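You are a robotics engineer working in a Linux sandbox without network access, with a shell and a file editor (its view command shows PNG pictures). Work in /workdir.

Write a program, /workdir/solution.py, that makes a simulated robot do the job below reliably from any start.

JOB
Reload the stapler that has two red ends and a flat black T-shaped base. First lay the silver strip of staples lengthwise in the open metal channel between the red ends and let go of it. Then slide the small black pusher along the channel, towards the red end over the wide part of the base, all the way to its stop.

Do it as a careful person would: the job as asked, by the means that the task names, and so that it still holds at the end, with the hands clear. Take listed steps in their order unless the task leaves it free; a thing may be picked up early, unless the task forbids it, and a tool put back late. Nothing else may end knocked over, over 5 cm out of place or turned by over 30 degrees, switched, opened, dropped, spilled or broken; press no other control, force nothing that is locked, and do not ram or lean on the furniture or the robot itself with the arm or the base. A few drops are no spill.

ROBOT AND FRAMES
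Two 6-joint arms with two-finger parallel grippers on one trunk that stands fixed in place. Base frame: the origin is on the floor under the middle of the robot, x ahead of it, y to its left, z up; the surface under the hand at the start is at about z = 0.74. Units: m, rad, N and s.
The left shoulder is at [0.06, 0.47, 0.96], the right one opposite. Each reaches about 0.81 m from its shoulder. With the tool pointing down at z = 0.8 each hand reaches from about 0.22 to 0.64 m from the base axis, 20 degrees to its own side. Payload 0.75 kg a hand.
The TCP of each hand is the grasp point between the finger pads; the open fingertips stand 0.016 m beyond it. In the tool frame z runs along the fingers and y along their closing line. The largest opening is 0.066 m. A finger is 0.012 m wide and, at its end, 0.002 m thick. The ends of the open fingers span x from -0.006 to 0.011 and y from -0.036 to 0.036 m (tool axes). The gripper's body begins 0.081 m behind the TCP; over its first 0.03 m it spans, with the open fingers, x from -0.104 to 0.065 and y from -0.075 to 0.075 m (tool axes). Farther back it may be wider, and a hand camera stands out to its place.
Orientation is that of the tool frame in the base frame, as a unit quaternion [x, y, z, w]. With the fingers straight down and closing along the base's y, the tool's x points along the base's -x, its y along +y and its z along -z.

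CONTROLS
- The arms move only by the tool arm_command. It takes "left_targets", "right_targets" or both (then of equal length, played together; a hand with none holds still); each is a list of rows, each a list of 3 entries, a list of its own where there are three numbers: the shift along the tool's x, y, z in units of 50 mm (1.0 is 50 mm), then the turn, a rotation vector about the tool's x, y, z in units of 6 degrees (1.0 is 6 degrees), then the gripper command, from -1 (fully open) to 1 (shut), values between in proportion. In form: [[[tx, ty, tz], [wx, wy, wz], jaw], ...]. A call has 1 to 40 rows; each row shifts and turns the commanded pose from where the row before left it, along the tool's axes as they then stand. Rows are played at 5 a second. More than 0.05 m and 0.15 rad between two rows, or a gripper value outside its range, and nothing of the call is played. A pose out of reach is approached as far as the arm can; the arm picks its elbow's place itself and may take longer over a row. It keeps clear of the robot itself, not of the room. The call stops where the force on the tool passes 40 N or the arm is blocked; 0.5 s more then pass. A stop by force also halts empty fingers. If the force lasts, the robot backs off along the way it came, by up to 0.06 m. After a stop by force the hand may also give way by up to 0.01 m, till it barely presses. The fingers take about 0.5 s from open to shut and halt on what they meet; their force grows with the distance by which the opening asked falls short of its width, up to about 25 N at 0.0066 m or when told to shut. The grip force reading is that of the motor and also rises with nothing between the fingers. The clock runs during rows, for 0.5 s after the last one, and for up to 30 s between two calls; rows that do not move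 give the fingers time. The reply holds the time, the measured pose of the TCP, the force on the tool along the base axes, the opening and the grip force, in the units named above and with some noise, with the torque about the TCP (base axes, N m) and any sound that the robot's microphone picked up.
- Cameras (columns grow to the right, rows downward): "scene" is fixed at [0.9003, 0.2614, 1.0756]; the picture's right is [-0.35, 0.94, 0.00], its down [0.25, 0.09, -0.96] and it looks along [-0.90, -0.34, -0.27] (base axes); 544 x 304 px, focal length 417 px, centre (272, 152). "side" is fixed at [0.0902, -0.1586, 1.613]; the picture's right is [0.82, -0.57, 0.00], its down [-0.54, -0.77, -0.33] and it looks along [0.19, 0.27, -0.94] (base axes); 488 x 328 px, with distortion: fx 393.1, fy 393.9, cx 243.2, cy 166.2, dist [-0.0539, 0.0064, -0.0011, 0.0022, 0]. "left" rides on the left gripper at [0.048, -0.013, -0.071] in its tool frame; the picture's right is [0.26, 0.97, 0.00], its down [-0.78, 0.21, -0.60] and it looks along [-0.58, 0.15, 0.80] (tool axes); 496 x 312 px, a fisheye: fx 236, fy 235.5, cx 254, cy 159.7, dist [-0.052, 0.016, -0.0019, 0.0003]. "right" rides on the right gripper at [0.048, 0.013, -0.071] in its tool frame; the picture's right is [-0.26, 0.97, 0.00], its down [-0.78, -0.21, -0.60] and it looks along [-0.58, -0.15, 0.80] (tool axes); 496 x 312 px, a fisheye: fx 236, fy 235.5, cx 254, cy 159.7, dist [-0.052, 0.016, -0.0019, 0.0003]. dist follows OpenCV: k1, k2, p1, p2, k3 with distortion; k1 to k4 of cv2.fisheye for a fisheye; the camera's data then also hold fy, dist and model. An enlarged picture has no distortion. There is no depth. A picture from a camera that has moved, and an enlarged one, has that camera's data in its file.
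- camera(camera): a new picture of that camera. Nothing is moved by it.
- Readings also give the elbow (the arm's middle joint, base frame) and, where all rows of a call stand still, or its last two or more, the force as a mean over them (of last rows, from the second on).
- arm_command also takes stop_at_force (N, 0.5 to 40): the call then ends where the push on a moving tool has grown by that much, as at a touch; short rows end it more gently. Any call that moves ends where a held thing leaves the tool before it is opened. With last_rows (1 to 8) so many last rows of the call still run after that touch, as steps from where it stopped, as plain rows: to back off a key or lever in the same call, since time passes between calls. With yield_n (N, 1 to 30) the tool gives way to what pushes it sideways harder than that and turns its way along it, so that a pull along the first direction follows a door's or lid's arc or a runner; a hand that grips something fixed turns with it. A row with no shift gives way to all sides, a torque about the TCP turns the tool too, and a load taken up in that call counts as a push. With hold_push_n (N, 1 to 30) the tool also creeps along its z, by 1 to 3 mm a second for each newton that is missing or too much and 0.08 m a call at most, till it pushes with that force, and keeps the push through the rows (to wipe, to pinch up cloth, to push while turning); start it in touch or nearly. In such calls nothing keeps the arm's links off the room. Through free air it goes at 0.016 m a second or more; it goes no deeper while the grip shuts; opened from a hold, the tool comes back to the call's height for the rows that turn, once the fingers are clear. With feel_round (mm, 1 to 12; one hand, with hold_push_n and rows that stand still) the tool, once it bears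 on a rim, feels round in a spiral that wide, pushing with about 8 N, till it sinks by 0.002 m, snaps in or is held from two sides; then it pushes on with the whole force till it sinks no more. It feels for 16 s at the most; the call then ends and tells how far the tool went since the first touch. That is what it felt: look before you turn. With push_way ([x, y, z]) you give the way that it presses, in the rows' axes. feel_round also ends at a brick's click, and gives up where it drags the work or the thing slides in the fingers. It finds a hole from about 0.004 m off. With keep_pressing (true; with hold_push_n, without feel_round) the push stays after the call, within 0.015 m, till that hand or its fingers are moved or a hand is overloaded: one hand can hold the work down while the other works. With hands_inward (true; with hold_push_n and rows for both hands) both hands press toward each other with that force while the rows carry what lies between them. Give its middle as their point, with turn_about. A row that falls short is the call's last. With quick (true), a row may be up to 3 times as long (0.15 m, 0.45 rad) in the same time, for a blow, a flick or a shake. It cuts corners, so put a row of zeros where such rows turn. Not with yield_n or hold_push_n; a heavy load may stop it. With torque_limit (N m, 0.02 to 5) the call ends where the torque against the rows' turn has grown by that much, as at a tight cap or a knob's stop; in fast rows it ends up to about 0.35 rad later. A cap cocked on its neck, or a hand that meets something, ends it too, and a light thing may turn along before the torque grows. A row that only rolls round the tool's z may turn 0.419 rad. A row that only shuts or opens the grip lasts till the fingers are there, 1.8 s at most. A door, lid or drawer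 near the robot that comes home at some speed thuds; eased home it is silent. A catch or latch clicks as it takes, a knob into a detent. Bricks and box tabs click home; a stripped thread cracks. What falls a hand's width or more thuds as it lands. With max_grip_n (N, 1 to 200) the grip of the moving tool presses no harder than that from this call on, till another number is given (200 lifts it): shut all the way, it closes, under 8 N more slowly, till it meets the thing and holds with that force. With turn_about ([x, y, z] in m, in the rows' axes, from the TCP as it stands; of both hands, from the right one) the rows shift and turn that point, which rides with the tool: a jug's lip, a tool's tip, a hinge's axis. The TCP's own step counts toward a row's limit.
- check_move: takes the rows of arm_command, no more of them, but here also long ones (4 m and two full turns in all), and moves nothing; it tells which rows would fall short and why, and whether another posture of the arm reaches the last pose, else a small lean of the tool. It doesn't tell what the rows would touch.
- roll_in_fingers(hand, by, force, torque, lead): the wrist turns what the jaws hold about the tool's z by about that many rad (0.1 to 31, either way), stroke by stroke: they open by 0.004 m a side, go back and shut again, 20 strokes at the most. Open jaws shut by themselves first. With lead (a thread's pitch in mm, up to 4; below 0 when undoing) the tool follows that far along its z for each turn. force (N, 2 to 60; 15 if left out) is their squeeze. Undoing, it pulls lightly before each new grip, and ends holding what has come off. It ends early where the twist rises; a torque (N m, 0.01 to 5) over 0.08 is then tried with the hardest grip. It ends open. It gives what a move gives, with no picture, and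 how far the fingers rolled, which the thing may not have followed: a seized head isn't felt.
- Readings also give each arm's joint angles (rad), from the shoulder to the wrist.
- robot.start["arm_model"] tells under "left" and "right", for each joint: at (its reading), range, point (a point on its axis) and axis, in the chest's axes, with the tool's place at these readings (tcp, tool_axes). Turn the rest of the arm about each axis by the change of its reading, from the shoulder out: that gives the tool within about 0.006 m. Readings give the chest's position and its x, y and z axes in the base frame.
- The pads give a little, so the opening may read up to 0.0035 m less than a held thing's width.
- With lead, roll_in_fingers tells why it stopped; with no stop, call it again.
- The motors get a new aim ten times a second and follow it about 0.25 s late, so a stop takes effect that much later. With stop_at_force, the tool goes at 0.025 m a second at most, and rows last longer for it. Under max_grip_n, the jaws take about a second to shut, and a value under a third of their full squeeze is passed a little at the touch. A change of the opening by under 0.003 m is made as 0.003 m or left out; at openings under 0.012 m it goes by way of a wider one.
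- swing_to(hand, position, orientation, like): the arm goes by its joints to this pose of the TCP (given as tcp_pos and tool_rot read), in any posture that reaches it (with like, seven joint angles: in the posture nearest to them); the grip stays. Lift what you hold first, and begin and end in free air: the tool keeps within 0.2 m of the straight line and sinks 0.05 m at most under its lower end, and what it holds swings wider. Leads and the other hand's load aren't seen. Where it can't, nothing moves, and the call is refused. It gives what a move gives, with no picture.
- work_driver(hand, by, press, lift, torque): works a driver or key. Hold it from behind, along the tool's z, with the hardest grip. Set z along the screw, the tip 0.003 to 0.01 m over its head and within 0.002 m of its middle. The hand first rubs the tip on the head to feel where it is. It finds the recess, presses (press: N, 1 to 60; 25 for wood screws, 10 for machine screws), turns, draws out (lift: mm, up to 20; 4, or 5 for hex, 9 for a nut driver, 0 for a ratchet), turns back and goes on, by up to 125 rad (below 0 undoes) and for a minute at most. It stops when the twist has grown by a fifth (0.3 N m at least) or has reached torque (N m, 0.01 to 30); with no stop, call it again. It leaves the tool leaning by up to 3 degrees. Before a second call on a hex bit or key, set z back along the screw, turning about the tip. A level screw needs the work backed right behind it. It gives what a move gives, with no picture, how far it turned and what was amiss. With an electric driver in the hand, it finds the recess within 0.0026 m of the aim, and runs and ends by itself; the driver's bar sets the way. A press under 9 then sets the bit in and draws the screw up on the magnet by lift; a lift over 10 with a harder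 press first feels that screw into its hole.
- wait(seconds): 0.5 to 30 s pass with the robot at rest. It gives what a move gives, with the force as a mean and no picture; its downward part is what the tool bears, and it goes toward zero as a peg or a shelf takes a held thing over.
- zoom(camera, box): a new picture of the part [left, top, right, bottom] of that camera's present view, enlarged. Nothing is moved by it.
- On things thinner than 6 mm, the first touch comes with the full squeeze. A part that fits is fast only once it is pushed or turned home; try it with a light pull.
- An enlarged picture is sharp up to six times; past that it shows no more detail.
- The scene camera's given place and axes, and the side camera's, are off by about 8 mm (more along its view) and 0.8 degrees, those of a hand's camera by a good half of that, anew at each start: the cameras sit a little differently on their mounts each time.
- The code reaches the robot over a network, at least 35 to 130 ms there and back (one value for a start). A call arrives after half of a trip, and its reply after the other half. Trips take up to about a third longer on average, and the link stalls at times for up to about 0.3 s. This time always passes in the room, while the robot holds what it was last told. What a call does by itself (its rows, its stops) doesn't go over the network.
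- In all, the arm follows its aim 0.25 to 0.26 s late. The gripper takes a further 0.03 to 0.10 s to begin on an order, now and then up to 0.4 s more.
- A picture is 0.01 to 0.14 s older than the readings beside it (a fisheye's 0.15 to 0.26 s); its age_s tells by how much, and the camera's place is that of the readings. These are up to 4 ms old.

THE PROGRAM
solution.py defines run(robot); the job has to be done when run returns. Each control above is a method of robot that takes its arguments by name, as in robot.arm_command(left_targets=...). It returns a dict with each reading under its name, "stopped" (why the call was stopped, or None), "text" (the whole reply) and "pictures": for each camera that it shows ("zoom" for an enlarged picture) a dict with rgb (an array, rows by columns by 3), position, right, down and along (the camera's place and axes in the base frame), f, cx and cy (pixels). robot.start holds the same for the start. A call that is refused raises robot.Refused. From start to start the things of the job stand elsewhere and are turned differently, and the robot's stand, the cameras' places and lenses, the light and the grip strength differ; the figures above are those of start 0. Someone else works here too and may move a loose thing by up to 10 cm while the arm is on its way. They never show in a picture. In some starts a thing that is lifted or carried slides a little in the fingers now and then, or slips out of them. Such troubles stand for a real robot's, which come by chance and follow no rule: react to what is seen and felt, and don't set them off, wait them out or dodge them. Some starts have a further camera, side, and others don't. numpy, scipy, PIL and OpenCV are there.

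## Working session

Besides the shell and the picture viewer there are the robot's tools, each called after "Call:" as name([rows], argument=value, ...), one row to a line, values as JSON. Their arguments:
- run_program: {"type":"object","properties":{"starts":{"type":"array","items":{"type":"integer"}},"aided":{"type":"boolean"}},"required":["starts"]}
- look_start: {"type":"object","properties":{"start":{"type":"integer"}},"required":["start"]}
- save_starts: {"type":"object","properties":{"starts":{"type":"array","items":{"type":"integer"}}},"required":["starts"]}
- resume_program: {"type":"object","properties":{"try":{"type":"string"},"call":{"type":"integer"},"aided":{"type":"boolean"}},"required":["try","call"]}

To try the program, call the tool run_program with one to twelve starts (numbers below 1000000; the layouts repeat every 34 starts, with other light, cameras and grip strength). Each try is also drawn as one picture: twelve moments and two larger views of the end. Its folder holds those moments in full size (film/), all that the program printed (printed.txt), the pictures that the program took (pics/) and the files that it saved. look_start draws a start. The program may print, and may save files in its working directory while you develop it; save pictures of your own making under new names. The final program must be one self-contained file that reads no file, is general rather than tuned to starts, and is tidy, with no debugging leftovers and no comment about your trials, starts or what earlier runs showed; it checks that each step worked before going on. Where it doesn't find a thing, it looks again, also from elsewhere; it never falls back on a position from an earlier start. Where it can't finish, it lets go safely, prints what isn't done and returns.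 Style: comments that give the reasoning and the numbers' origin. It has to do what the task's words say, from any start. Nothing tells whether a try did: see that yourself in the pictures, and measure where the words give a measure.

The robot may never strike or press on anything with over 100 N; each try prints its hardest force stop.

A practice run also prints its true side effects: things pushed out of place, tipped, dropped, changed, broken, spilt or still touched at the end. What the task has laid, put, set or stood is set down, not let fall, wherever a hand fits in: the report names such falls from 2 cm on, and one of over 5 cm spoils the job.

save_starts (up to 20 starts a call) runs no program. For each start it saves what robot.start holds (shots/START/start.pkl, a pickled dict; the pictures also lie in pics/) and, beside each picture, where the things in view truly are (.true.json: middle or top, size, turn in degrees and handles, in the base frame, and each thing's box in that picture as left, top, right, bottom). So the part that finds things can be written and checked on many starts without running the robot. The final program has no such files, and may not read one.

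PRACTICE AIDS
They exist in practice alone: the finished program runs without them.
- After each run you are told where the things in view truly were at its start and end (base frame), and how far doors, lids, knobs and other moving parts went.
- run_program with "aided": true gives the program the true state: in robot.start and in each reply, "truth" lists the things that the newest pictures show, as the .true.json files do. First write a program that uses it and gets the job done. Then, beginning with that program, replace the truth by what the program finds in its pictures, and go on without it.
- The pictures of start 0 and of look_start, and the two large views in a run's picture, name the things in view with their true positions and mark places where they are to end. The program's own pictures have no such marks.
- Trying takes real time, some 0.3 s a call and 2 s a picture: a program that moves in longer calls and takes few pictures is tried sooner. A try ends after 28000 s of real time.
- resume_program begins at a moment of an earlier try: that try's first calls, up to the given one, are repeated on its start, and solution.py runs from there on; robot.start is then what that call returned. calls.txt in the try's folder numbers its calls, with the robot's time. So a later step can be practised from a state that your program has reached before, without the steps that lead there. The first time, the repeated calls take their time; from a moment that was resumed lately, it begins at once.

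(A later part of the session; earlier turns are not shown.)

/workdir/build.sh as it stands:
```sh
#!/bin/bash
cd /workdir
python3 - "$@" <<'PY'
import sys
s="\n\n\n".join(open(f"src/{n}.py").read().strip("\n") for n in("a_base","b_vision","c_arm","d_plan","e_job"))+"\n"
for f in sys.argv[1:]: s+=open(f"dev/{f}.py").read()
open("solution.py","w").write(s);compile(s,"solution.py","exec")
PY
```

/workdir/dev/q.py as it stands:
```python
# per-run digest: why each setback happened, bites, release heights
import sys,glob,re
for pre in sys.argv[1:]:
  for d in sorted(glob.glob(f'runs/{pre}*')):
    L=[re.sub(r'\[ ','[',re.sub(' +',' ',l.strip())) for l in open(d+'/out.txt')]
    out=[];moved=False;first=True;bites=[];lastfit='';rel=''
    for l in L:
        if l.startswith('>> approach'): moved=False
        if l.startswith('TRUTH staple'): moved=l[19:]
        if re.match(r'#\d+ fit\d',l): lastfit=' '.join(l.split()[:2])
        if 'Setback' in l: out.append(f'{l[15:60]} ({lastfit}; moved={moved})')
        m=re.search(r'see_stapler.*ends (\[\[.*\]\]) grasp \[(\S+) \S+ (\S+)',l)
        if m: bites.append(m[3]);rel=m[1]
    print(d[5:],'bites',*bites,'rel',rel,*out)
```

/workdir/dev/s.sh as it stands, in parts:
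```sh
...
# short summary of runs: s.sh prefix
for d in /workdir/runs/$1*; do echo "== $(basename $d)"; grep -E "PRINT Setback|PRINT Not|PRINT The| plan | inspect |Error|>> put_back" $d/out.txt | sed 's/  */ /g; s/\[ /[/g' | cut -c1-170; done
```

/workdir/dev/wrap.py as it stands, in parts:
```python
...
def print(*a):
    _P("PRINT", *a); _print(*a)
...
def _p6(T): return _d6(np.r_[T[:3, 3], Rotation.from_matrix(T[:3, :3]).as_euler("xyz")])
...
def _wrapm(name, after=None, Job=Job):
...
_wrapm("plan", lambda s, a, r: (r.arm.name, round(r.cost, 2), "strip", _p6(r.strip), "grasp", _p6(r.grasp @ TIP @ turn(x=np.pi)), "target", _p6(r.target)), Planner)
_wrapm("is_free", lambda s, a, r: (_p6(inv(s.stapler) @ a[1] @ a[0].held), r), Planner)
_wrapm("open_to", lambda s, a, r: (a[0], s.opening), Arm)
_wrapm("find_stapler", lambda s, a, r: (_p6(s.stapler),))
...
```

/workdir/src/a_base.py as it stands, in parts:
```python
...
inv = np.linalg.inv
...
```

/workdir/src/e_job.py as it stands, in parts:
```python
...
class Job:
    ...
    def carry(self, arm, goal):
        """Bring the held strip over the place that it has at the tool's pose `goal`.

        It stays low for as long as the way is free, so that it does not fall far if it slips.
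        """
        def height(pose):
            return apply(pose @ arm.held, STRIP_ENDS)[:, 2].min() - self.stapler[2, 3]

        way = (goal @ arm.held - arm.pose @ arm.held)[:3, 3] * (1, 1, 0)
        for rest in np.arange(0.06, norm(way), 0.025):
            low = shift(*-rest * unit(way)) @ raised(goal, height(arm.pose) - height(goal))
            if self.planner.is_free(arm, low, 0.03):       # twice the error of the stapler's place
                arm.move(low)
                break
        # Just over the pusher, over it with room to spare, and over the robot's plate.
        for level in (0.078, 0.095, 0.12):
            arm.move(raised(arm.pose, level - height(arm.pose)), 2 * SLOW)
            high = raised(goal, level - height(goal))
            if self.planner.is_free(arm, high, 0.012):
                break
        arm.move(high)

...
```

View /workdir/dev/m1.png

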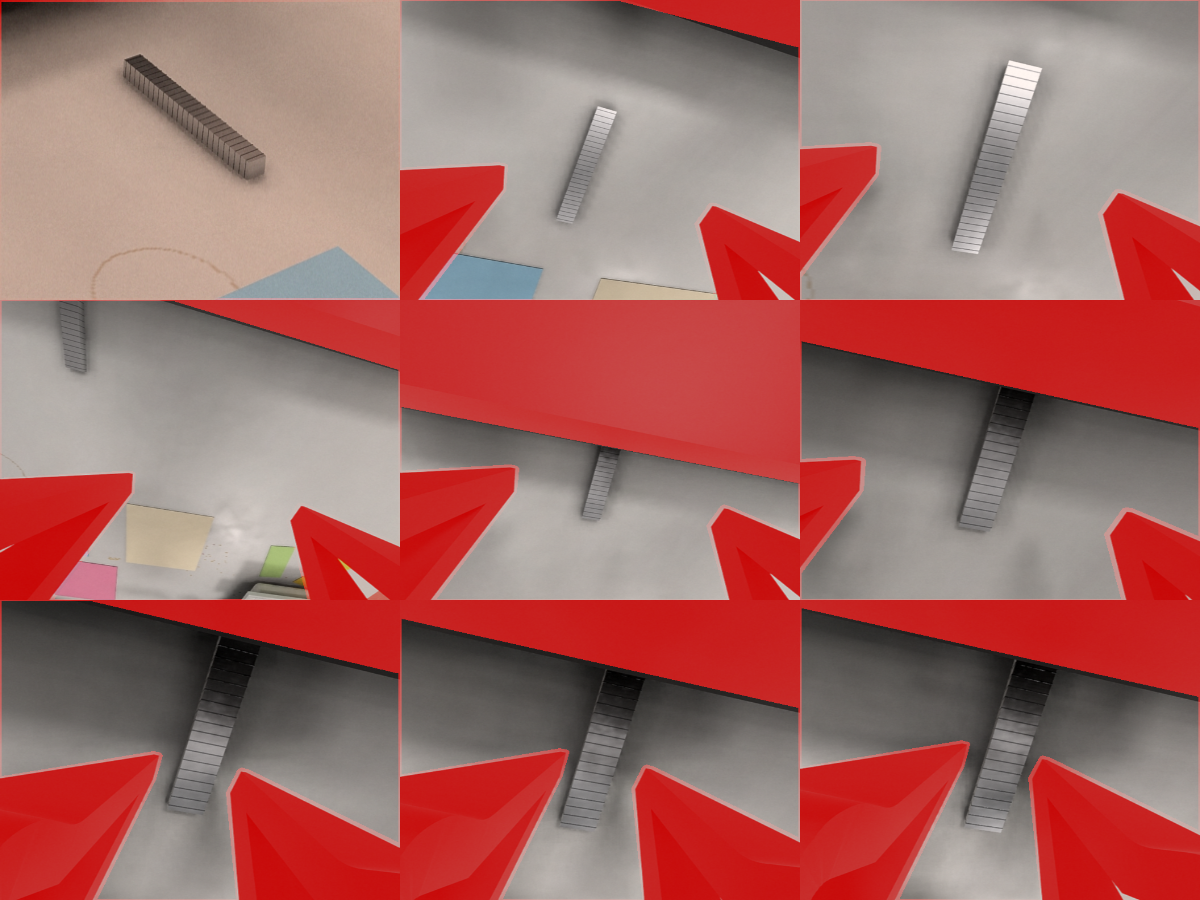

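Call:
run_program(starts=[26,14,15,9,25,30], aided=true)

```text
start 26: the program ran to its end; ended at 118 s after 69 calls; force stops 0; side effects: none; picture: runs/014_start26/film.png
truly, at the start (base frame, m): staple strip middle [0.283, 0.321, 0.744], turned 88.0 degrees; booklet stapler staple channel top [0.34, -0.08, 0.776], turned 180.0 degrees; booklet stapler staple pusher middle [0.34, -0.15, 0.793], slid to 0.0 (shut 0.0, open 0.046); card blank middle [0.46, 0.26, 0.741], turned -91.0 degrees; booklet stapler arm middle [0.34, -0.01, 0.785], turned to -0.0 degrees (shut 0.0, open 5.0); ink cube middle [0.54, 0.12, 0.755], turned -100.0 degrees; booklet stapler middle [0.34, -0.05, 0.765], turned 180.0 degrees; card blank middle [0.46, 0.42, 0.741], turned -88.0 degrees; card blank middle [0.62, 0.3, 0.741], turned -91.0 degrees; rubber stamp middle [0.5, -0.27, 0.753], turned -90.0 degrees; rubber stamp middle [0.44, -0.34, 0.753], turned -84.0 degrees; stamp platform lid middle [0.702, 0.09, 0.762], turned to -0.8 degrees (shut 0.0, open 168.0); stamp platform middle [0.71, 0.09, 0.753], turned -90.0 degrees; gift tag middle [0.633, -0.1, 0.741], turned -94.0 degrees; gift tag middle [0.633, -0.19, 0.741], turned -85.0 degrees
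truly, at the end (base frame, m): staple strip middle [0.34, -0.047, 0.78], turned 180.0 degrees; booklet stapler staple channel top [0.34, -0.079, 0.776], turned 180.0 degrees; booklet stapler staple pusher middle [0.34, -0.103, 0.793], slid to 0.046 (shut 0.0, open 0.046); card blank middle [0.46, 0.42, 0.741], turned -88.0 degrees; rubber stamp middle [0.44, -0.34, 0.753], turned -84.0 degrees; envelope middle [0.46, -0.49, 0.741], turned -88.0 degrees; card scrap middle [0.47, 0.59, 0.741], turned -80.0 degrees; card blank middle [0.46, 0.26, 0.741], turned -91.0 degrees; rubber stamp middle [0.5, -0.27, 0.753], turned -90.0 degrees; card scrap middle [0.46, 0.67, 0.742], turned -65.0 degrees; powdered card middle [0.47, -0.67, 0.741], turned -92.0 degrees; card scrap middle [0.47, 0.68, 0.741], turned -110.0 degrees; die press die lid middle [0.6, 0.626, 0.8], turned to -0.7 degrees (shut 0.0, open 115.0); die press cutting plate middle [0.6, 0.63, 0.791], slid to 0.0 (shut 0.0, open 0.28); card scrap middle [0.64, -0.45, 0.741], turned -105.0 degrees; open ink pad middle [0.62, -0.32, 0.747], turned -90.0 degrees
truly, parts that move: booklet stapler staple pusher slides from 0 (shut) to 46 (open) mm: 0 at the start, 0 to 46 on the way, 46 at the end; booklet stapler arm turns from 0 (shut) to 5 (open) degrees: -0 at the start, -0 to -0 on the way, -0 at the end; stamp platform lid turns from 0 (shut) to 168 (open) degrees: -0.8 at the start, -0.8 to -0.8 on the way, -0.8 at the end; die press die lid turns from 0 (shut) to 115 (open) degrees: -0.7 at the start, -0.7 to -0.7 on the way, -0.7 at the end; die press cutting plate slides from 0 (shut) to 280 (open) mm: 0 at the start, 0 to 0 on the way, 0 at the end; die press crank turns from 0 (shut) to 360 (open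) degrees: 0 at the start, 0 to 0 on the way, 0 at the end
Setback: the strip is not where it was
Done: the strip lies in the channel and the pusher is at its stop.

start 14: the program ran to its end; ended at 124 s after 76 calls; force stops 0; side effects: none; picture: runs/014_start14/film.png
truly, at the start (base frame, m): staple strip middle [0.226, 0.273, 0.744], turned -58.0 degrees; booklet stapler staple channel top [0.34, -0.08, 0.776], turned -180.0 degrees; booklet stapler staple pusher middle [0.34, -0.15, 0.793], slid to 0.0 (shut 0.0, open 0.046); booklet stapler arm middle [0.34, -0.01, 0.785], turned to -0.0 degrees (shut 0.0, open 5.0); booklet stapler middle [0.34, -0.05, 0.765], turned -180.0 degrees; ink cube middle [0.54, 0.12, 0.755], turned -100.0 degrees; rubber stamp middle [0.44, -0.34, 0.753], turned -84.0 degrees; rubber stamp middle [0.5, -0.27, 0.753], turned -90.0 degrees; card blank middle [0.46, 0.26, 0.741], turned -91.0 degrees; gift tag middle [0.633, -0.19, 0.741], turned -85.0 degrees; open ink pad middle [0.62, -0.32, 0.747], turned -90.0 degrees; envelope middle [0.46, -0.49, 0.741], turned -88.0 degrees; gift tag middle [0.633, -0.1, 0.741], turned -94.0 degrees; card blank middle [0.46, 0.42, 0.741], turned -88.0 degrees; card blank middle [0.62, 0.3, 0.741], turned -91.0 degrees; stamp platform lid middle [0.702, 0.09, 0.762], turned to -0.8 degrees (shut 0.0, open 168.0)
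truly, at the end (base frame, m): staple strip middle [0.339, -0.048, 0.78], turned 0.0 degrees; booklet stapler staple channel top [0.34, -0.08, 0.776], turned 180.0 degrees; booklet stapler staple pusher middle [0.34, -0.104, 0.793], slid to 0.046 (shut 0.0, open 0.046); envelope middle [0.46, -0.49, 0.741], turned -88.0 degrees; card blank middle [0.46, 0.42, 0.741], turned -88.0 degrees; rubber stamp middle [0.44, -0.34, 0.753], turned -84.0 degrees; card scrap middle [0.47, 0.59, 0.741], turned -80.0 degrees; card blank middle [0.46, 0.26, 0.741], turned -91.0 degrees; rubber stamp middle [0.5, -0.27, 0.753], turned -90.0 degrees; card scrap middle [0.46, 0.67, 0.742], turned -65.0 degrees; powdered card middle [0.47, -0.67, 0.741], turned -92.0 degrees; card scrap middle [0.47, 0.68, 0.741], turned -110.0 degrees; die press die lid middle [0.6, 0.626, 0.8], turned to -0.7 degrees (shut 0.0, open 115.0); die press cutting plate middle [0.6, 0.63, 0.791], slid to 0.0 (shut 0.0, open 0.28); card scrap middle [0.64, -0.45, 0.741], turned -105.0 degrees; open ink pad middle [0.62, -0.32, 0.747], turned -90.0 degrees
truly, parts that move: booklet stapler staple pusher slides from 0 (shut) to 46 (open) mm: 0 at the start, 0 to 46 on the way, 46 at the end; booklet stapler arm turns from 0 (shut) to 5 (open) degrees: -0 at the start, -0 to -0 on the way, -0 at the end; stamp platform lid turns from 0 (shut) to 168 (open) degrees: -0.8 at the start, -0.8 to -0.8 on the way, -0.8 at the end; die press die lid turns from 0 (shut) to 115 (open) degrees: -0.7 at the start, -0.7 to -0.7 on the way, -0.7 at the end; die press cutting plate slides from 0 (shut) to 280 (open) mm: 0 at the start, 0 to 0 on the way, 0 at the end
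Done: the strip lies in the channel and the pusher is at its stop.

start 15: the program ran to its end; ended at 171 s after 94 calls; force stops 0; side effects: none; picture: runs/014_start15/film.png
truly, at the start (base frame, m): staple strip middle [0.541, 0.251, 0.744], turned -155.0 degrees; booklet stapler staple channel top [0.396, -0.085, 0.776], turned 135.0 degrees; booklet stapler staple pusher middle [0.346, -0.134, 0.793], slid to 0.0 (shut 0.0, open 0.046); rubber stamp middle [0.375, -0.332, 0.753], turned -135.0 degrees; gift tag middle [0.526, -0.37, 0.741], turned -130.0 degrees; rubber stamp middle [0.283, -0.339, 0.753], turned -129.0 degrees; gift tag middle [0.589, -0.306, 0.741], turned -139.0 degrees; open ink pad middle [0.424, -0.453, 0.747], turned -135.0 degrees; booklet stapler arm middle [0.446, -0.035, 0.785], turned to -0.0 degrees (shut 0.0, open 5.0); booklet stapler middle [0.417, -0.064, 0.765], turned 135.0 degrees; eyelet press lever middle [0.708, -0.453, 0.941], turned to -0.0 degrees (shut 0.0, open 46.0); ink cube middle [0.679, -0.085, 0.755], turned -145.0 degrees; card scrap middle [0.346, -0.559, 0.741], turned -150.0 degrees; envelope middle [0.191, -0.46, 0.741], turned -133.0 degrees; eyelet press ram middle [0.733, -0.478, 0.822], slid to 0.0 (shut 0.0, open 0.024); stamp platform lid middle [0.772, -0.221, 0.762], turned to -0.8 degrees (shut 0.0, open 168.0)
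truly, at the end (base frame, m): staple strip middle [0.42, -0.064, 0.78], turned -45.0 degrees; booklet stapler staple channel top [0.396, -0.085, 0.776], turned 135.0 degrees; booklet stapler staple pusher middle [0.379, -0.102, 0.793], slid to 0.046 (shut 0.0, open 0.046); open ink pad middle [0.424, -0.453, 0.747], turned -135.0 degrees; rubber stamp middle [0.283, -0.339, 0.753], turned -129.0 degrees; rubber stamp middle [0.375, -0.332, 0.753], turned -135.0 degrees; card scrap middle [0.346, -0.559, 0.741], turned -150.0 degrees; envelope middle [0.191, -0.46, 0.741], turned -133.0 degrees; gift tag middle [0.526, -0.37, 0.741], turned -130.0 degrees; wax seal stamp middle [0.318, -0.7, 0.782], turned -135.0 degrees; wax spoon middle [0.437, -0.719, 0.796], turned -135.0 degrees; corner rounder middle [0.566, -0.594, 0.8], turned -127.0 degrees; gift tag middle [0.589, -0.306, 0.741], turned -139.0 degrees; powdered card middle [0.071, -0.594, 0.741], turned -137.0 degrees; eyelet press lever middle [0.708, -0.453, 0.941], turned to -0.0 degrees (shut 0.0, open 46.0); wax warmer middle [0.474, -0.757, 0.769], turned -135.0 degrees
truly, parts that move: booklet stapler staple pusher slides from 0 (shut) to 46 (open) mm: 0 at the start, 0 to 46 on the way, 46 at the end; booklet stapler arm turns from 0 (shut) to 5 (open) degrees: -0 at the start, -0 to -0 on the way, -0 at the end; eyelet press lever turns from 0 (shut) to 46 (open) degrees: -0 at the start, -0 to -0 on the way, -0 at the end; eyelet press ram slides from 0 (shut) to 24 (open) mm: 0 at the start, 0 to 0 on the way, 0 at the end; stamp platform lid turns from 0 (shut) to 168 (open) degrees: -0.8 at the start, -0.8 to -0.8 on the way, -0.8 at the end; corner rounder lever turns from 0 (shut) to 46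 (open) degrees: -0 at the start, -0 to -0 on the way, -0 at the end
Done: the strip lies in the channel and the pusher is at its stop.

start 9: the program ran to its end; ended at 118 s after 74 calls; force stops 0; side effects: none; picture: runs/014_start9/film.png
truly, at the start (base frame, m): staple strip middle [0.238, 0.239, 0.744], turned -16.0 degrees; booklet stapler staple channel top [0.34, -0.08, 0.776], turned 180.0 degrees; booklet stapler staple pusher middle [0.34, -0.15, 0.793], slid to 0.0 (shut 0.0, open 0.046); booklet stapler arm middle [0.34, -0.01, 0.785], turned to -0.0 degrees (shut 0.0, open 5.0); booklet stapler middle [0.34, -0.05, 0.765], turned 180.0 degrees; rubber stamp middle [0.5, -0.27, 0.753], turned -90.0 degrees; rubber stamp middle [0.44, -0.34, 0.753], turned -84.0 degrees; ink cube middle [0.54, 0.12, 0.755], turned -100.0 degrees; card blank middle [0.46, 0.26, 0.741], turned -91.0 degrees; gift tag middle [0.633, -0.19, 0.741], turned -85.0 degrees; gift tag middle [0.633, -0.1, 0.741], turned -94.0 degrees; open ink pad middle [0.62, -0.32, 0.747], turned -90.0 degrees; envelope middle [0.46, -0.49, 0.741], turned -88.0 degrees; card blank middle [0.46, 0.42, 0.741], turned -88.0 degrees; card blank middle [0.62, 0.3, 0.741], turned -91.0 degrees; stamp platform lid middle [0.702, 0.09, 0.762], turned to -0.8 degrees (shut 0.0, open 168.0)
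truly, at the end (base frame, m): staple strip middle [0.341, -0.048, 0.78], turned 0.0 degrees; booklet stapler staple channel top [0.34, -0.08, 0.776], turned 180.0 degrees; booklet stapler staple pusher middle [0.34, -0.104, 0.793], slid to 0.046 (shut 0.0, open 0.046); rubber stamp middle [0.44, -0.34, 0.753], turned -84.0 degrees; envelope middle [0.46, -0.49, 0.741], turned -88.0 degrees; card blank middle [0.46, 0.42, 0.741], turned -88.0 degrees; card scrap middle [0.47, 0.59, 0.741], turned -80.0 degrees; rubber stamp middle [0.5, -0.27, 0.753], turned -90.0 degrees; card blank middle [0.46, 0.26, 0.741], turned -91.0 degrees; card scrap middle [0.46, 0.67, 0.742], turned -65.0 degrees; powdered card middle [0.47, -0.67, 0.741], turned -92.0 degrees; card scrap middle [0.47, 0.68, 0.741], turned -110.0 degrees; die press die lid middle [0.6, 0.626, 0.8], turned to -0.7 degrees (shut 0.0, open 115.0); die press cutting plate middle [0.6, 0.63, 0.791], slid to 0.0 (shut 0.0, open 0.28); card scrap middle [0.64, -0.45, 0.741], turned -105.0 degrees; open ink pad middle [0.62, -0.32, 0.747], turned -90.0 degrees
truly, parts that move: booklet stapler staple pusher slides from 0 (shut) to 46 (open) mm: 0 at the start, 0 to 46 on the way, 46 at the end; booklet stapler arm turns from 0 (shut) to 5 (open) degrees: -0 at the start, -0 to -0 on the way, -0 at the end; stamp platform lid turns from 0 (shut) to 168 (open) degrees: -0.8 at the start, -0.8 to -0.8 on the way, -0.8 at the end; die press die lid turns from 0 (shut) to 115 (open) degrees: -0.7 at the start, -0.7 to -0.7 on the way, -0.7 at the end; die press cutting plate slides from 0 (shut) to 280 (open) mm: 0 at the start, 0 to 0 on the way, 0 at the end
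Done: the strip lies in the channel and the pusher is at its stop.

start 25: the program ran to its end; ended at 116 s after 77 calls; force stops 0; side effects: none; picture: runs/014_start25/film.png
truly, at the start (base frame, m): staple strip middle [0.251, 0.153, 0.744], turned -15.0 degrees; booklet stapler staple channel top [0.34, -0.13, 0.776], turned -180.0 degrees; booklet stapler staple pusher middle [0.34, -0.2, 0.793], slid to 0.0 (shut 0.0, open 0.046); booklet stapler arm middle [0.34, -0.06, 0.785], turned to -0.0 degrees (shut 0.0, open 5.0); rubber stamp middle [0.44, -0.39, 0.753], turned -84.0 degrees; rubber stamp middle [0.5, -0.32, 0.753], turned -90.0 degrees; booklet stapler middle [0.34, -0.1, 0.765], turned -180.0 degrees; ink cube middle [0.54, 0.07, 0.755], turned -100.0 degrees; open ink pad middle [0.62, -0.37, 0.747], turned -90.0 degrees; envelope middle [0.46, -0.54, 0.741], turned -88.0 degrees; card blank middle [0.46, 0.21, 0.741], turned -91.0 degrees; gift tag middle [0.633, -0.24, 0.741], turned -85.0 degrees; card scrap middle [0.64, -0.5, 0.741], turned -105.0 degrees; gift tag middle [0.633, -0.15, 0.741], turned -94.0 degrees; stamp platform lid middle [0.702, 0.04, 0.762], turned to -0.8 degrees (shut 0.0, open 168.0); card blank middle [0.62, 0.25, 0.741], turned -91.0 degrees
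truly, at the end (base frame, m): staple strip middle [0.34, -0.098, 0.78], turned 0.0 degrees; booklet stapler staple channel top [0.34, -0.13, 0.776], turned 180.0 degrees; booklet stapler staple pusher middle [0.34, -0.154, 0.793], slid to 0.046 (shut 0.0, open 0.046); rubber stamp middle [0.44, -0.39, 0.753], turned -84.0 degrees; card blank middle [0.46, 0.37, 0.741], turned -88.0 degrees; envelope middle [0.46, -0.54, 0.741], turned -88.0 degrees; card scrap middle [0.47, 0.54, 0.741], turned -80.0 degrees; rubber stamp middle [0.5, -0.32, 0.753], turned -90.0 degrees; card scrap middle [0.46, 0.62, 0.742], turned -65.0 degrees; card scrap middle [0.47, 0.63, 0.741], turned -110.0 degrees; die press die lid middle [0.6, 0.576, 0.8], turned to -0.7 degrees (shut 0.0, open 115.0); die press cutting plate middle [0.6, 0.58, 0.791], slid to 0.0 (shut 0.0, open 0.28); card blank middle [0.46, 0.21, 0.741], turned -91.0 degrees; open ink pad middle [0.62, -0.37, 0.747], turned -90.0 degrees; powdered card middle [0.47, -0.72, 0.741], turned -92.0 degrees; card scrap middle [0.64, -0.5, 0.741], turned -105.0 degrees
truly, parts that move: booklet stapler staple pusher slides from 0 (shut) to 46 (open) mm: 0 at the start, 0 to 46 on the way, 46 at the end; booklet stapler arm turns from 0 (shut) to 5 (open) degrees: -0 at the start, -0 to -0 on the way, -0 at the end; stamp platform lid turns from 0 (shut) to 168 (open) degrees: -0.8 at the start, -0.8 to -0.8 on the way, -0.8 at the end; die press die lid turns from 0 (shut) to 115 (open) degrees: -0.7 at the start, -0.7 to -0.7 on the way, -0.7 at the end; die press cutting plate slides from 0 (shut) to 280 (open) mm: 0 at the start, 0 to 0 on the way, 0 at the end
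Done: the strip lies in the channel and the pusher is at its stop.

start 30: the program ran to its end; ended at 118 s after 67 calls; force stops 0; side effects: none; picture: runs/014_start30/film.png
truly, at the start (base frame, m): staple strip middle [0.328, 0.194, 0.744], turned 25.0 degrees; booklet stapler staple channel top [0.34, -0.13, 0.776], turned 180.0 degrees; booklet stapler staple pusher middle [0.34, -0.2, 0.793], slid to 0.0 (shut 0.0, open 0.046); booklet stapler arm middle [0.34, -0.06, 0.785], turned to -0.0 degrees (shut 0.0, open 5.0); booklet stapler middle [0.34, -0.1, 0.765], turned 180.0 degrees; rubber stamp middle [0.44, -0.39, 0.753], turned -84.0 degrees; rubber stamp middle [0.5, -0.32, 0.753], turned -90.0 degrees; ink cube middle [0.54, 0.07, 0.755], turned -100.0 degrees; card blank middle [0.46, 0.21, 0.741], turned -91.0 degrees; envelope middle [0.46, -0.54, 0.741], turned -88.0 degrees; open ink pad middle [0.62, -0.37, 0.747], turned -90.0 degrees; gift tag middle [0.633, -0.24, 0.741], turned -85.0 degrees; stamp platform lid middle [0.702, 0.04, 0.762], turned to -0.8 degrees (shut 0.0, open 168.0); gift tag middle [0.633, -0.15, 0.741], turned -94.0 degrees; card blank middle [0.62, 0.25, 0.741], turned -91.0 degrees; card scrap middle [0.64, -0.5, 0.741], turned -105.0 degrees
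truly, at the end (base frame, m): staple strip middle [0.34, -0.098, 0.78], turned 180.0 degrees; booklet stapler staple channel top [0.34, -0.13, 0.776], turned 180.0 degrees; booklet stapler staple pusher middle [0.34, -0.154, 0.793], slid to 0.046 (shut 0.0, open 0.046); rubber stamp middle [0.44, -0.39, 0.753], turned -84.0 degrees; card blank middle [0.46, 0.37, 0.741], turned -88.0 degrees; envelope middle [0.46, -0.54, 0.741], turned -88.0 degrees; card scrap middle [0.47, 0.54, 0.741], turned -80.0 degrees; rubber stamp middle [0.5, -0.32, 0.753], turned -90.0 degrees; card scrap middle [0.46, 0.62, 0.742], turned -65.0 degrees; card scrap middle [0.47, 0.63, 0.741], turned -110.0 degrees; die press die lid middle [0.6, 0.576, 0.8], turned to -0.7 degrees (shut 0.0, open 115.0); die press cutting plate middle [0.6, 0.58, 0.791], slid to 0.0 (shut 0.0, open 0.28); card blank middle [0.46, 0.21, 0.741], turned -91.0 degrees; open ink pad middle [0.62, -0.37, 0.747], turned -90.0 degrees; powdered card middle [0.47, -0.72, 0.741], turned -92.0 degrees; card scrap middle [0.64, -0.5, 0.741], turned -105.0 degrees
truly, parts that move: booklet stapler staple pusher slides from 0 (shut) to 46 (open) mm: 0 at the start, 0 to 46 on the way, 46 at the end; booklet stapler arm turns from 0 (shut) to 5 (open) degrees: -0 at the start, -0 to -0 on the way, -0 at the end; stamp platform lid turns from 0 (shut) to 168 (open) degrees: -0.8 at the start, -0.8 to -0.8 on the way, -0.8 at the end; die press die lid turns from 0 (shut) to 115 (open) degrees: -0.7 at the start, -0.7 to -0.7 on the way, -0.7 at the end; die press cutting plate slides from 0 (shut) to 280 (open) mm: 0 at the start, 0 to 0 on the way, 0 at the end
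Done: the strip lies in the channel and the pusher is at its stop.
```

```bash
cd /workdir && python3 dev/q.py 014; for s in 26 14 30; do echo == $s; grep -E " plan |>> |is_free|open_to|TRUTH|SOUND" runs/014_start$s/out.txt | sed 's/  */ /g; s/\[ /[/g' | cut -c1-130 | tr '\n' ';' | sed 's/TRUTH staple strip/S/g; s/TRUTH booklet stapler/W/g' ; echo; done; sed -n '/>> drag/,/>> let_go/p' runs/014_start14/out.txt | sed 's/  */ /g; s/\[ /[/g' | cut -c1-150
```

```text
014_start14 bites -4.1 -4.2 -4.1 -4.1 -4.1 rel [[30.1 0.9 47.1] [-69.9 0.3 47.1]]
014_start15 bites -5. -5. -6. -5.9 -6. -6. rel [[31.7 -1. 49.4] [-68.3 -1.3 49. ]]
014_start25 bites -3.6 -3.5 -3.5 -3.6 -3.6 -3.6 rel [[30.7 0.5 44.7] [-69.3 0.7 44.4]]
014_start26 bites -3.9 -3.9 -3.9 -3.9 rel [[30.4 -0.8 46.8] [-69.6 -0.4 46.5]] the strip is not where it was (#12 fit5; moved=[0.201, 0.333, 0.744] 88.0)
014_start30 bites -2.5 -2.5 -2.5 -2.5 -2.5 rel [[28.4 0.4 44.3] [-71.6 0.7 44.4]]
014_start9 bites -2.7 -2.7 -2.8 -2.8 -2.8 rel [[30.8 0.3 44.1] [-69.2 0.1 43.4]]
== 26
>> recover;>> let_go left;>> let_go right;>> calibrate left; S [0.283, 0.321, 0.744] 88.0; W [0.34, -0.05, 0.765] 180.0;>> calibrate right;>> find_strip;>> approach; plan left 1.87 strip [279.2 328.4 752.3 0. 0. 178.5] grasp [0. 0. -4.6 -0. -16. 0. ] target [-20. 0. 54. 0. 0. 180.] cpu 2.7;>> pick ; S [0.201, 0.333, 0.744] 88.0;>> recover;>> let_go left;>> let_go right;>> find_strip;>> approach; plan left 3.47 strip [197.2 339.7 752.3 0. 0. 178.8] grasp [0. 0. -4. -0. -24. 0.] target [-20. 0. 54. 0. 0. 180.] cpu 0.8;>> pick ; open_to 0.024 0.0242 cpu 0.0; S [0.201, 0.332, 0.744] 88.0; open_to 0 0.0109 cpu 0.0; S [0.245, 0.331, 0.757] 88.0; S [0.245, 0.331, 0.795] 88.0;>> place left ;>> carry left ; is_free [38.5 13.5 60. 0. 0. 180. ] False cpu 0.0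; is_free [62.8 19.1 60. 0. 0. 180. ] False cpu 0.0; is_free [87.2 24.7 60. 0. 0. 180. ] False cpu 0.0; is_free [111.6 30.3 60. 0. 0. 180. ] False cpu 0.0; is_free [135.9 35.9 60. 0. 0. 180. ] False cpu 0.0; is_free [160.3 41.5 60. 0. 0. 180. ] False cpu 0.0; is_free [184.6 47.1 60. 0. 0. 180. ] True cpu 0.0; S [0.289, 0.14, 0.793] 179.0; S [0.288, 0.141, 0.819] 180.0; is_free [-20. -0. 86. 0. 0. 180.] True cpu 0.0; S [0.337, -0.065, 0.816] 180.0; S [0.34, -0.071, 0.813] -180.0; S [0.341, -0.071, 0.8] 180.0; S [0.341, -0.071, 0.79] 180.0;>> let_go left; S [0.341, -0.071, 0.78] 180.0; open_to 0.016 0.016 cpu 0.0; open_to 0.066 0.0659 cpu 0.0;>> push right ; open_to 0.004 0.0047 cpu 0.0; S [0.34, -0.048, 0.78] 180.0; S [0.34, -0.047, 0.78] 180.0; W [0.34, -0.049, 0.765] 180.0;>> let_go right; open_to 0.066 0.0655 cpu 0.0;>> recover;>> let_go left;>> let_go right;
== 14
>> recover;>> let_go left;>> let_go right;>> calibrate left; S [0.226, 0.273, 0.744] -58.0; W [0.34, -0.05, 0.765] -180.0;>> calibrate right;>> find_strip;>> approach; plan left 3.1 strip [209.3 274.9 756.9 0. 0. -147.9] grasp [0. 0. -4. -0. -24. 0.] target [-20. 0. 54. 0. 0. 180.] cpu 0.9;>> pick ; open_to 0.024 0.0242 cpu 0.0; S [0.227, 0.272, 0.744] -58.0; open_to 0 0.0108 cpu 0.0; S [0.228, 0.272, 0.782] -57.0;>> place left ;>> carry left ; is_free [37.8 15.9 49.9 0. 0. 180. ] False cpu 0.0; is_free [61.9 22.6 49.9 0. 0. 180. ] False cpu 0.0; is_free [86.1 29.2 49.9 0. 0. 180. ] False cpu 0.0; is_free [110.2 35.8 49.9 0. 0. 180. ] False cpu 0.0; is_free [134.3 42.5 49.9 0. 0. 180. ] False cpu 0.0; is_free [158.4 49.1 49.9 0. 0. 180. ] True cpu 0.0; S [0.27, 0.103, 0.783] 0.0; S [0.27, 0.104, 0.817] 0.0; is_free [-20. 0. 86. 0. 0. 180.] True cpu 0.0; S [0.322, -0.072, 0.814] 2.0; S [0.322, -0.073, 0.814]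 2.0; S [0.342, -0.07, 0.812] 1.0; S [0.341, -0.069, 0.796] 0.0; S [0.34, -0.068, 0.794] 0.0; S [0.337, -0.07, 0.797] 0.0; S [0.34, -0.067, 0.794] -1.0; S [0.34, -0.068, 0.796] 0.0; S [0.341, -0.072, 0.801] 0.0; S [0.341, -0.071, 0.794] 0.0; S [0.34, -0.071, 0.791] 0.0; S [0.339, -0.071, 0.791] 0.0;>> let_go left; S [0.339, -0.071, 0.78] 0.0; W [0.34, -0.05, 0.765] 180.0; open_to 0.016 0.0161 cpu 0.0; open_to 0.066 0.066 cpu 0.0;>> push right ; open_to 0.004 0.0044 cpu 0.0; S [0.339, -0.048, 0.78] 0.0;>> let_go right; open_to 0.066 0.0655 cpu 0.0;>> recover;>> let_go left;>> let_go right;
== 30
>> recover;>> let_go left;>> let_go right;>> calibrate left; S [0.328, 0.194, 0.744] 25.0; W [0.34, -0.1, 0.765] 180.0;>> calibrate right;>> find_strip;>> approach; plan left 3.38 strip [334.8 178.7 755.1 0. 0. 114.3] grasp [0. 0. -4. -0. -24. 0.] target [-20. 0. 54. 0. 0. 180.] cpu 4.1;>> pick ; open_to 0.024 0.0242 cpu 0.0; S [0.326, 0.193, 0.744] 25.0; open_to 0 0.0109 cpu 0.0; S [0.326, 0.194, 0.783] 25.0; S [0.325, 0.194, 0.783] 25.0;>> place left ;>> carry left ; is_free [39.9 3.3 46.7 0. 0. 180. ] False cpu 0.0; is_free [64.9 4.7 46.7 0. 0. 180. ] False cpu 0.0; is_free [89.8 6.1 46.7 0. 0. 180. ] False cpu 0.0; is_free [114.8 7.5 46.7 0. 0. 180. ] False cpu 0.0; is_free [139.8 8.9 46.7 0. 0. 180. ] False cpu 0.0; is_free [164.7 10.2 46.7 0. 0. 180. ] False cpu 0.0; is_free [189.7 11.6 46.7 0. 0. 180. ] True cpu 0.0; S [0.333, 0.093, 0.783] 172.0; S [0.334, 0.088, 0.785] -179.0; S [0.332, 0.088, 0.823] -179.0; is_free [-20. -0. 86. 0. 0. 180.] True cpu 0.0; S [0.346, -0.121, 0.822] -179.0; S [0.342, -0.121, 0.812] 180.0; S [0.34, -0.12, 0.794] 180.0; S [0.339, -0.118, 0.794] 180.0; S [0.339, -0.119, 0.793] 180.0; S [0.34, -0.12, 0.794] 180.0; S [0.341, -0.123, 0.799] 180.0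; S [0.34, -0.124, 0.798] 180.0; S [0.34, -0.122, 0.787] 180.0; S [0.34, -0.122, 0.786] 180.0;>> let_go left; S [0.34, -0.122, 0.78] 180.0; open_to 0.016 0.0133 cpu 0.0; open_to 0.066 0.0655 cpu 0.0;>> push right ; open_to 0.004 0.0035 cpu 0.0; S [0.34, -0.098, 0.78] 180.0;>> let_go right; open_to 0.066 0.0655 cpu 0.0;>> recover;>> let_go left;>> let_go right;
```

View /workdir/runs/014_start14/film.png

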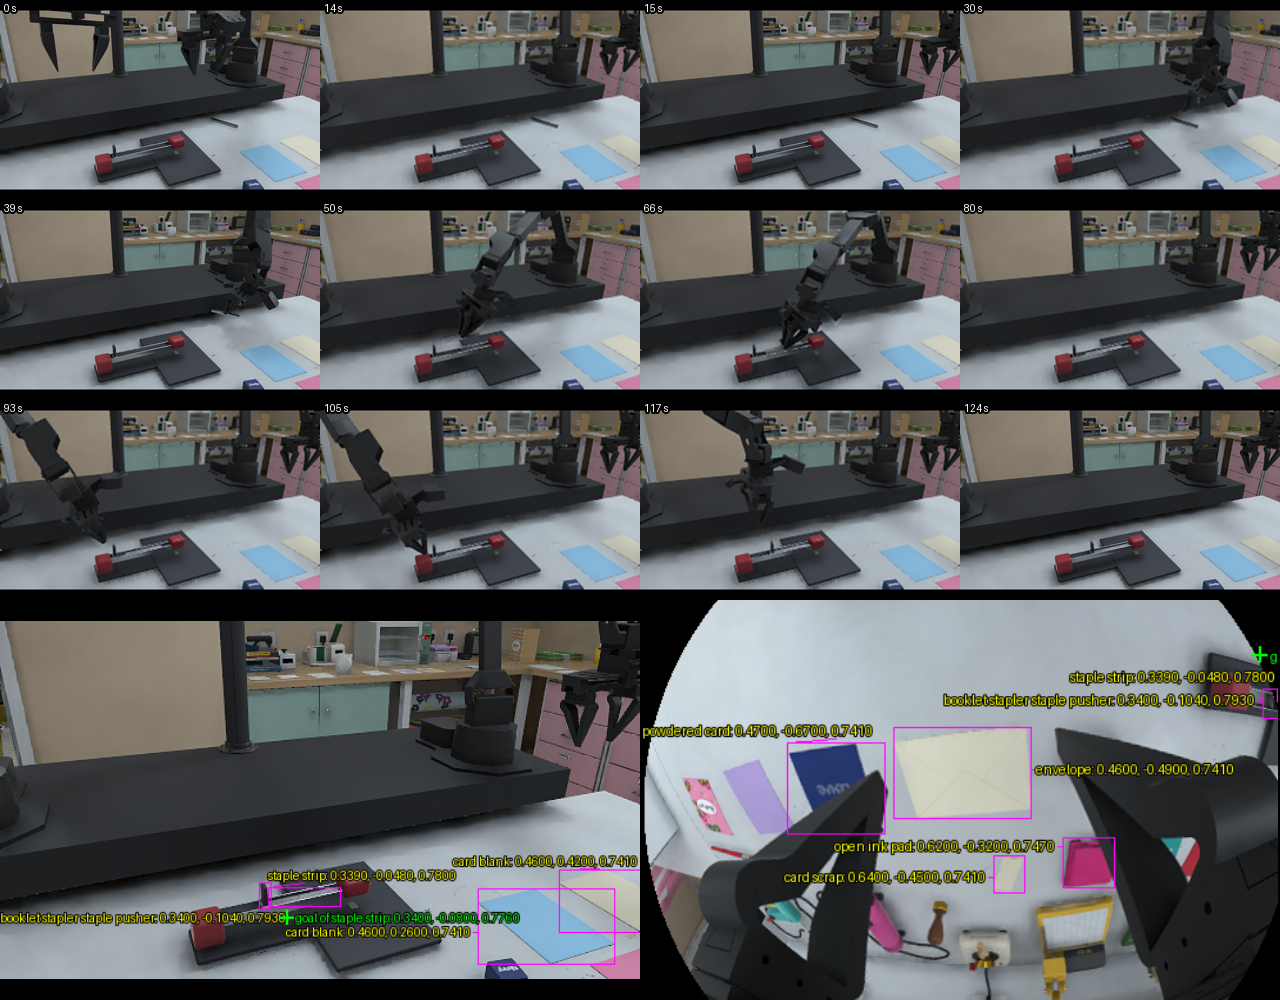

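```bash
cd /workdir && cat > dev/t16.py <<'E'
import sys,glob,re,numpy as np
H=[];R=[]
for d in sorted(sum((glob.glob(f'runs/{p}*') for p in sys.argv[1:]),[])):
    L=[re.sub(r'\[ ','[',re.sub(' +',' ',l.strip())) for l in open(d+'/out.txt')]
    z=None;first=False;rel=None
    for l in L:
        if l.startswith('TRUTH staple'): z=float(l.split(',')[2].split(']')[0])*1000-744
        if l.startswith('>> place'): first=True
        m=re.search(r'see_stapler tips \[(.*?)\].*ends (\[\[.*\]\]) grasp',l)
        if m:
            e=[float(x) for x in re.findall(r'-?\d+\.\d*',m[2])]
            if first: H.append(round(z));first=False
            rel=(round(z),round(z-(e[2]+e[5])/2,1))
    if rel: R.append(rel)
print(sorted(H));print(sorted(r[0] for r in R));print(sorted(r[1] for r in R))
E
python3 dev/t16.py 009 010 011 014
```

```text
[66, 67, 69, 69, 70, 70, 71, 71, 72, 72, 72, 73, 73, 73, 73, 73, 74, 74, 74, 74, 75, 75, 76, 76, 77, 78, 78, 78, 78, 78, 79, 79, 79, 79, 79, 81, 81, 82]
[42, 42, 44, 45, 45, 45, 45, 45, 45, 45, 45, 46, 46, 46, 46, 46, 46, 46, 46, 46, 46, 46, 46, 47, 47, 47, 47, 47, 47, 47, 48, 48, 48, 49]
[-2.3, -1.2, -1.0, -0.9, -0.8, -0.8, -0.7, -0.6, -0.6, -0.6, -0.5, -0.5, -0.2, -0.2, -0.2, -0.2, -0.2, -0.2, -0.2, -0.1, -0.1, -0.1, -0.0, 0.0, 0.1, 0.1, 0.1, 0.2, 0.2, 0.2, 0.4, 0.5, 0.9, 3.2]
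```

```bash
cd /workdir && cat > dev/ed.py <<'E'
def sub(path, old, new):
    s=open(path).read(); assert s.count(old)==1,(path,old,s.count(old)); open(path,'w').write(s.replace(old,new))
E
python3 - <<'E'
exec(open('dev/ed.py').read())
sub('src/e_job.py','''        # Just over the pusher, over it with room to spare, and over the robot's plate.
        for level in (0.078, 0.095, 0.12):''','''        # Over the pusher, or else over the robot's plate, by the 12 mm that the arm may sag unread.
        for level in (0.088, 0.12):''')
sub('dev/wrap.py','''_wrapm("is_free", lambda s, a, r: (_p6(inv(s.stapler) @ a[1] @ a[0].held), r), Planner)\n''','')
E
./build.sh wrap
```

```text
(no output)
```

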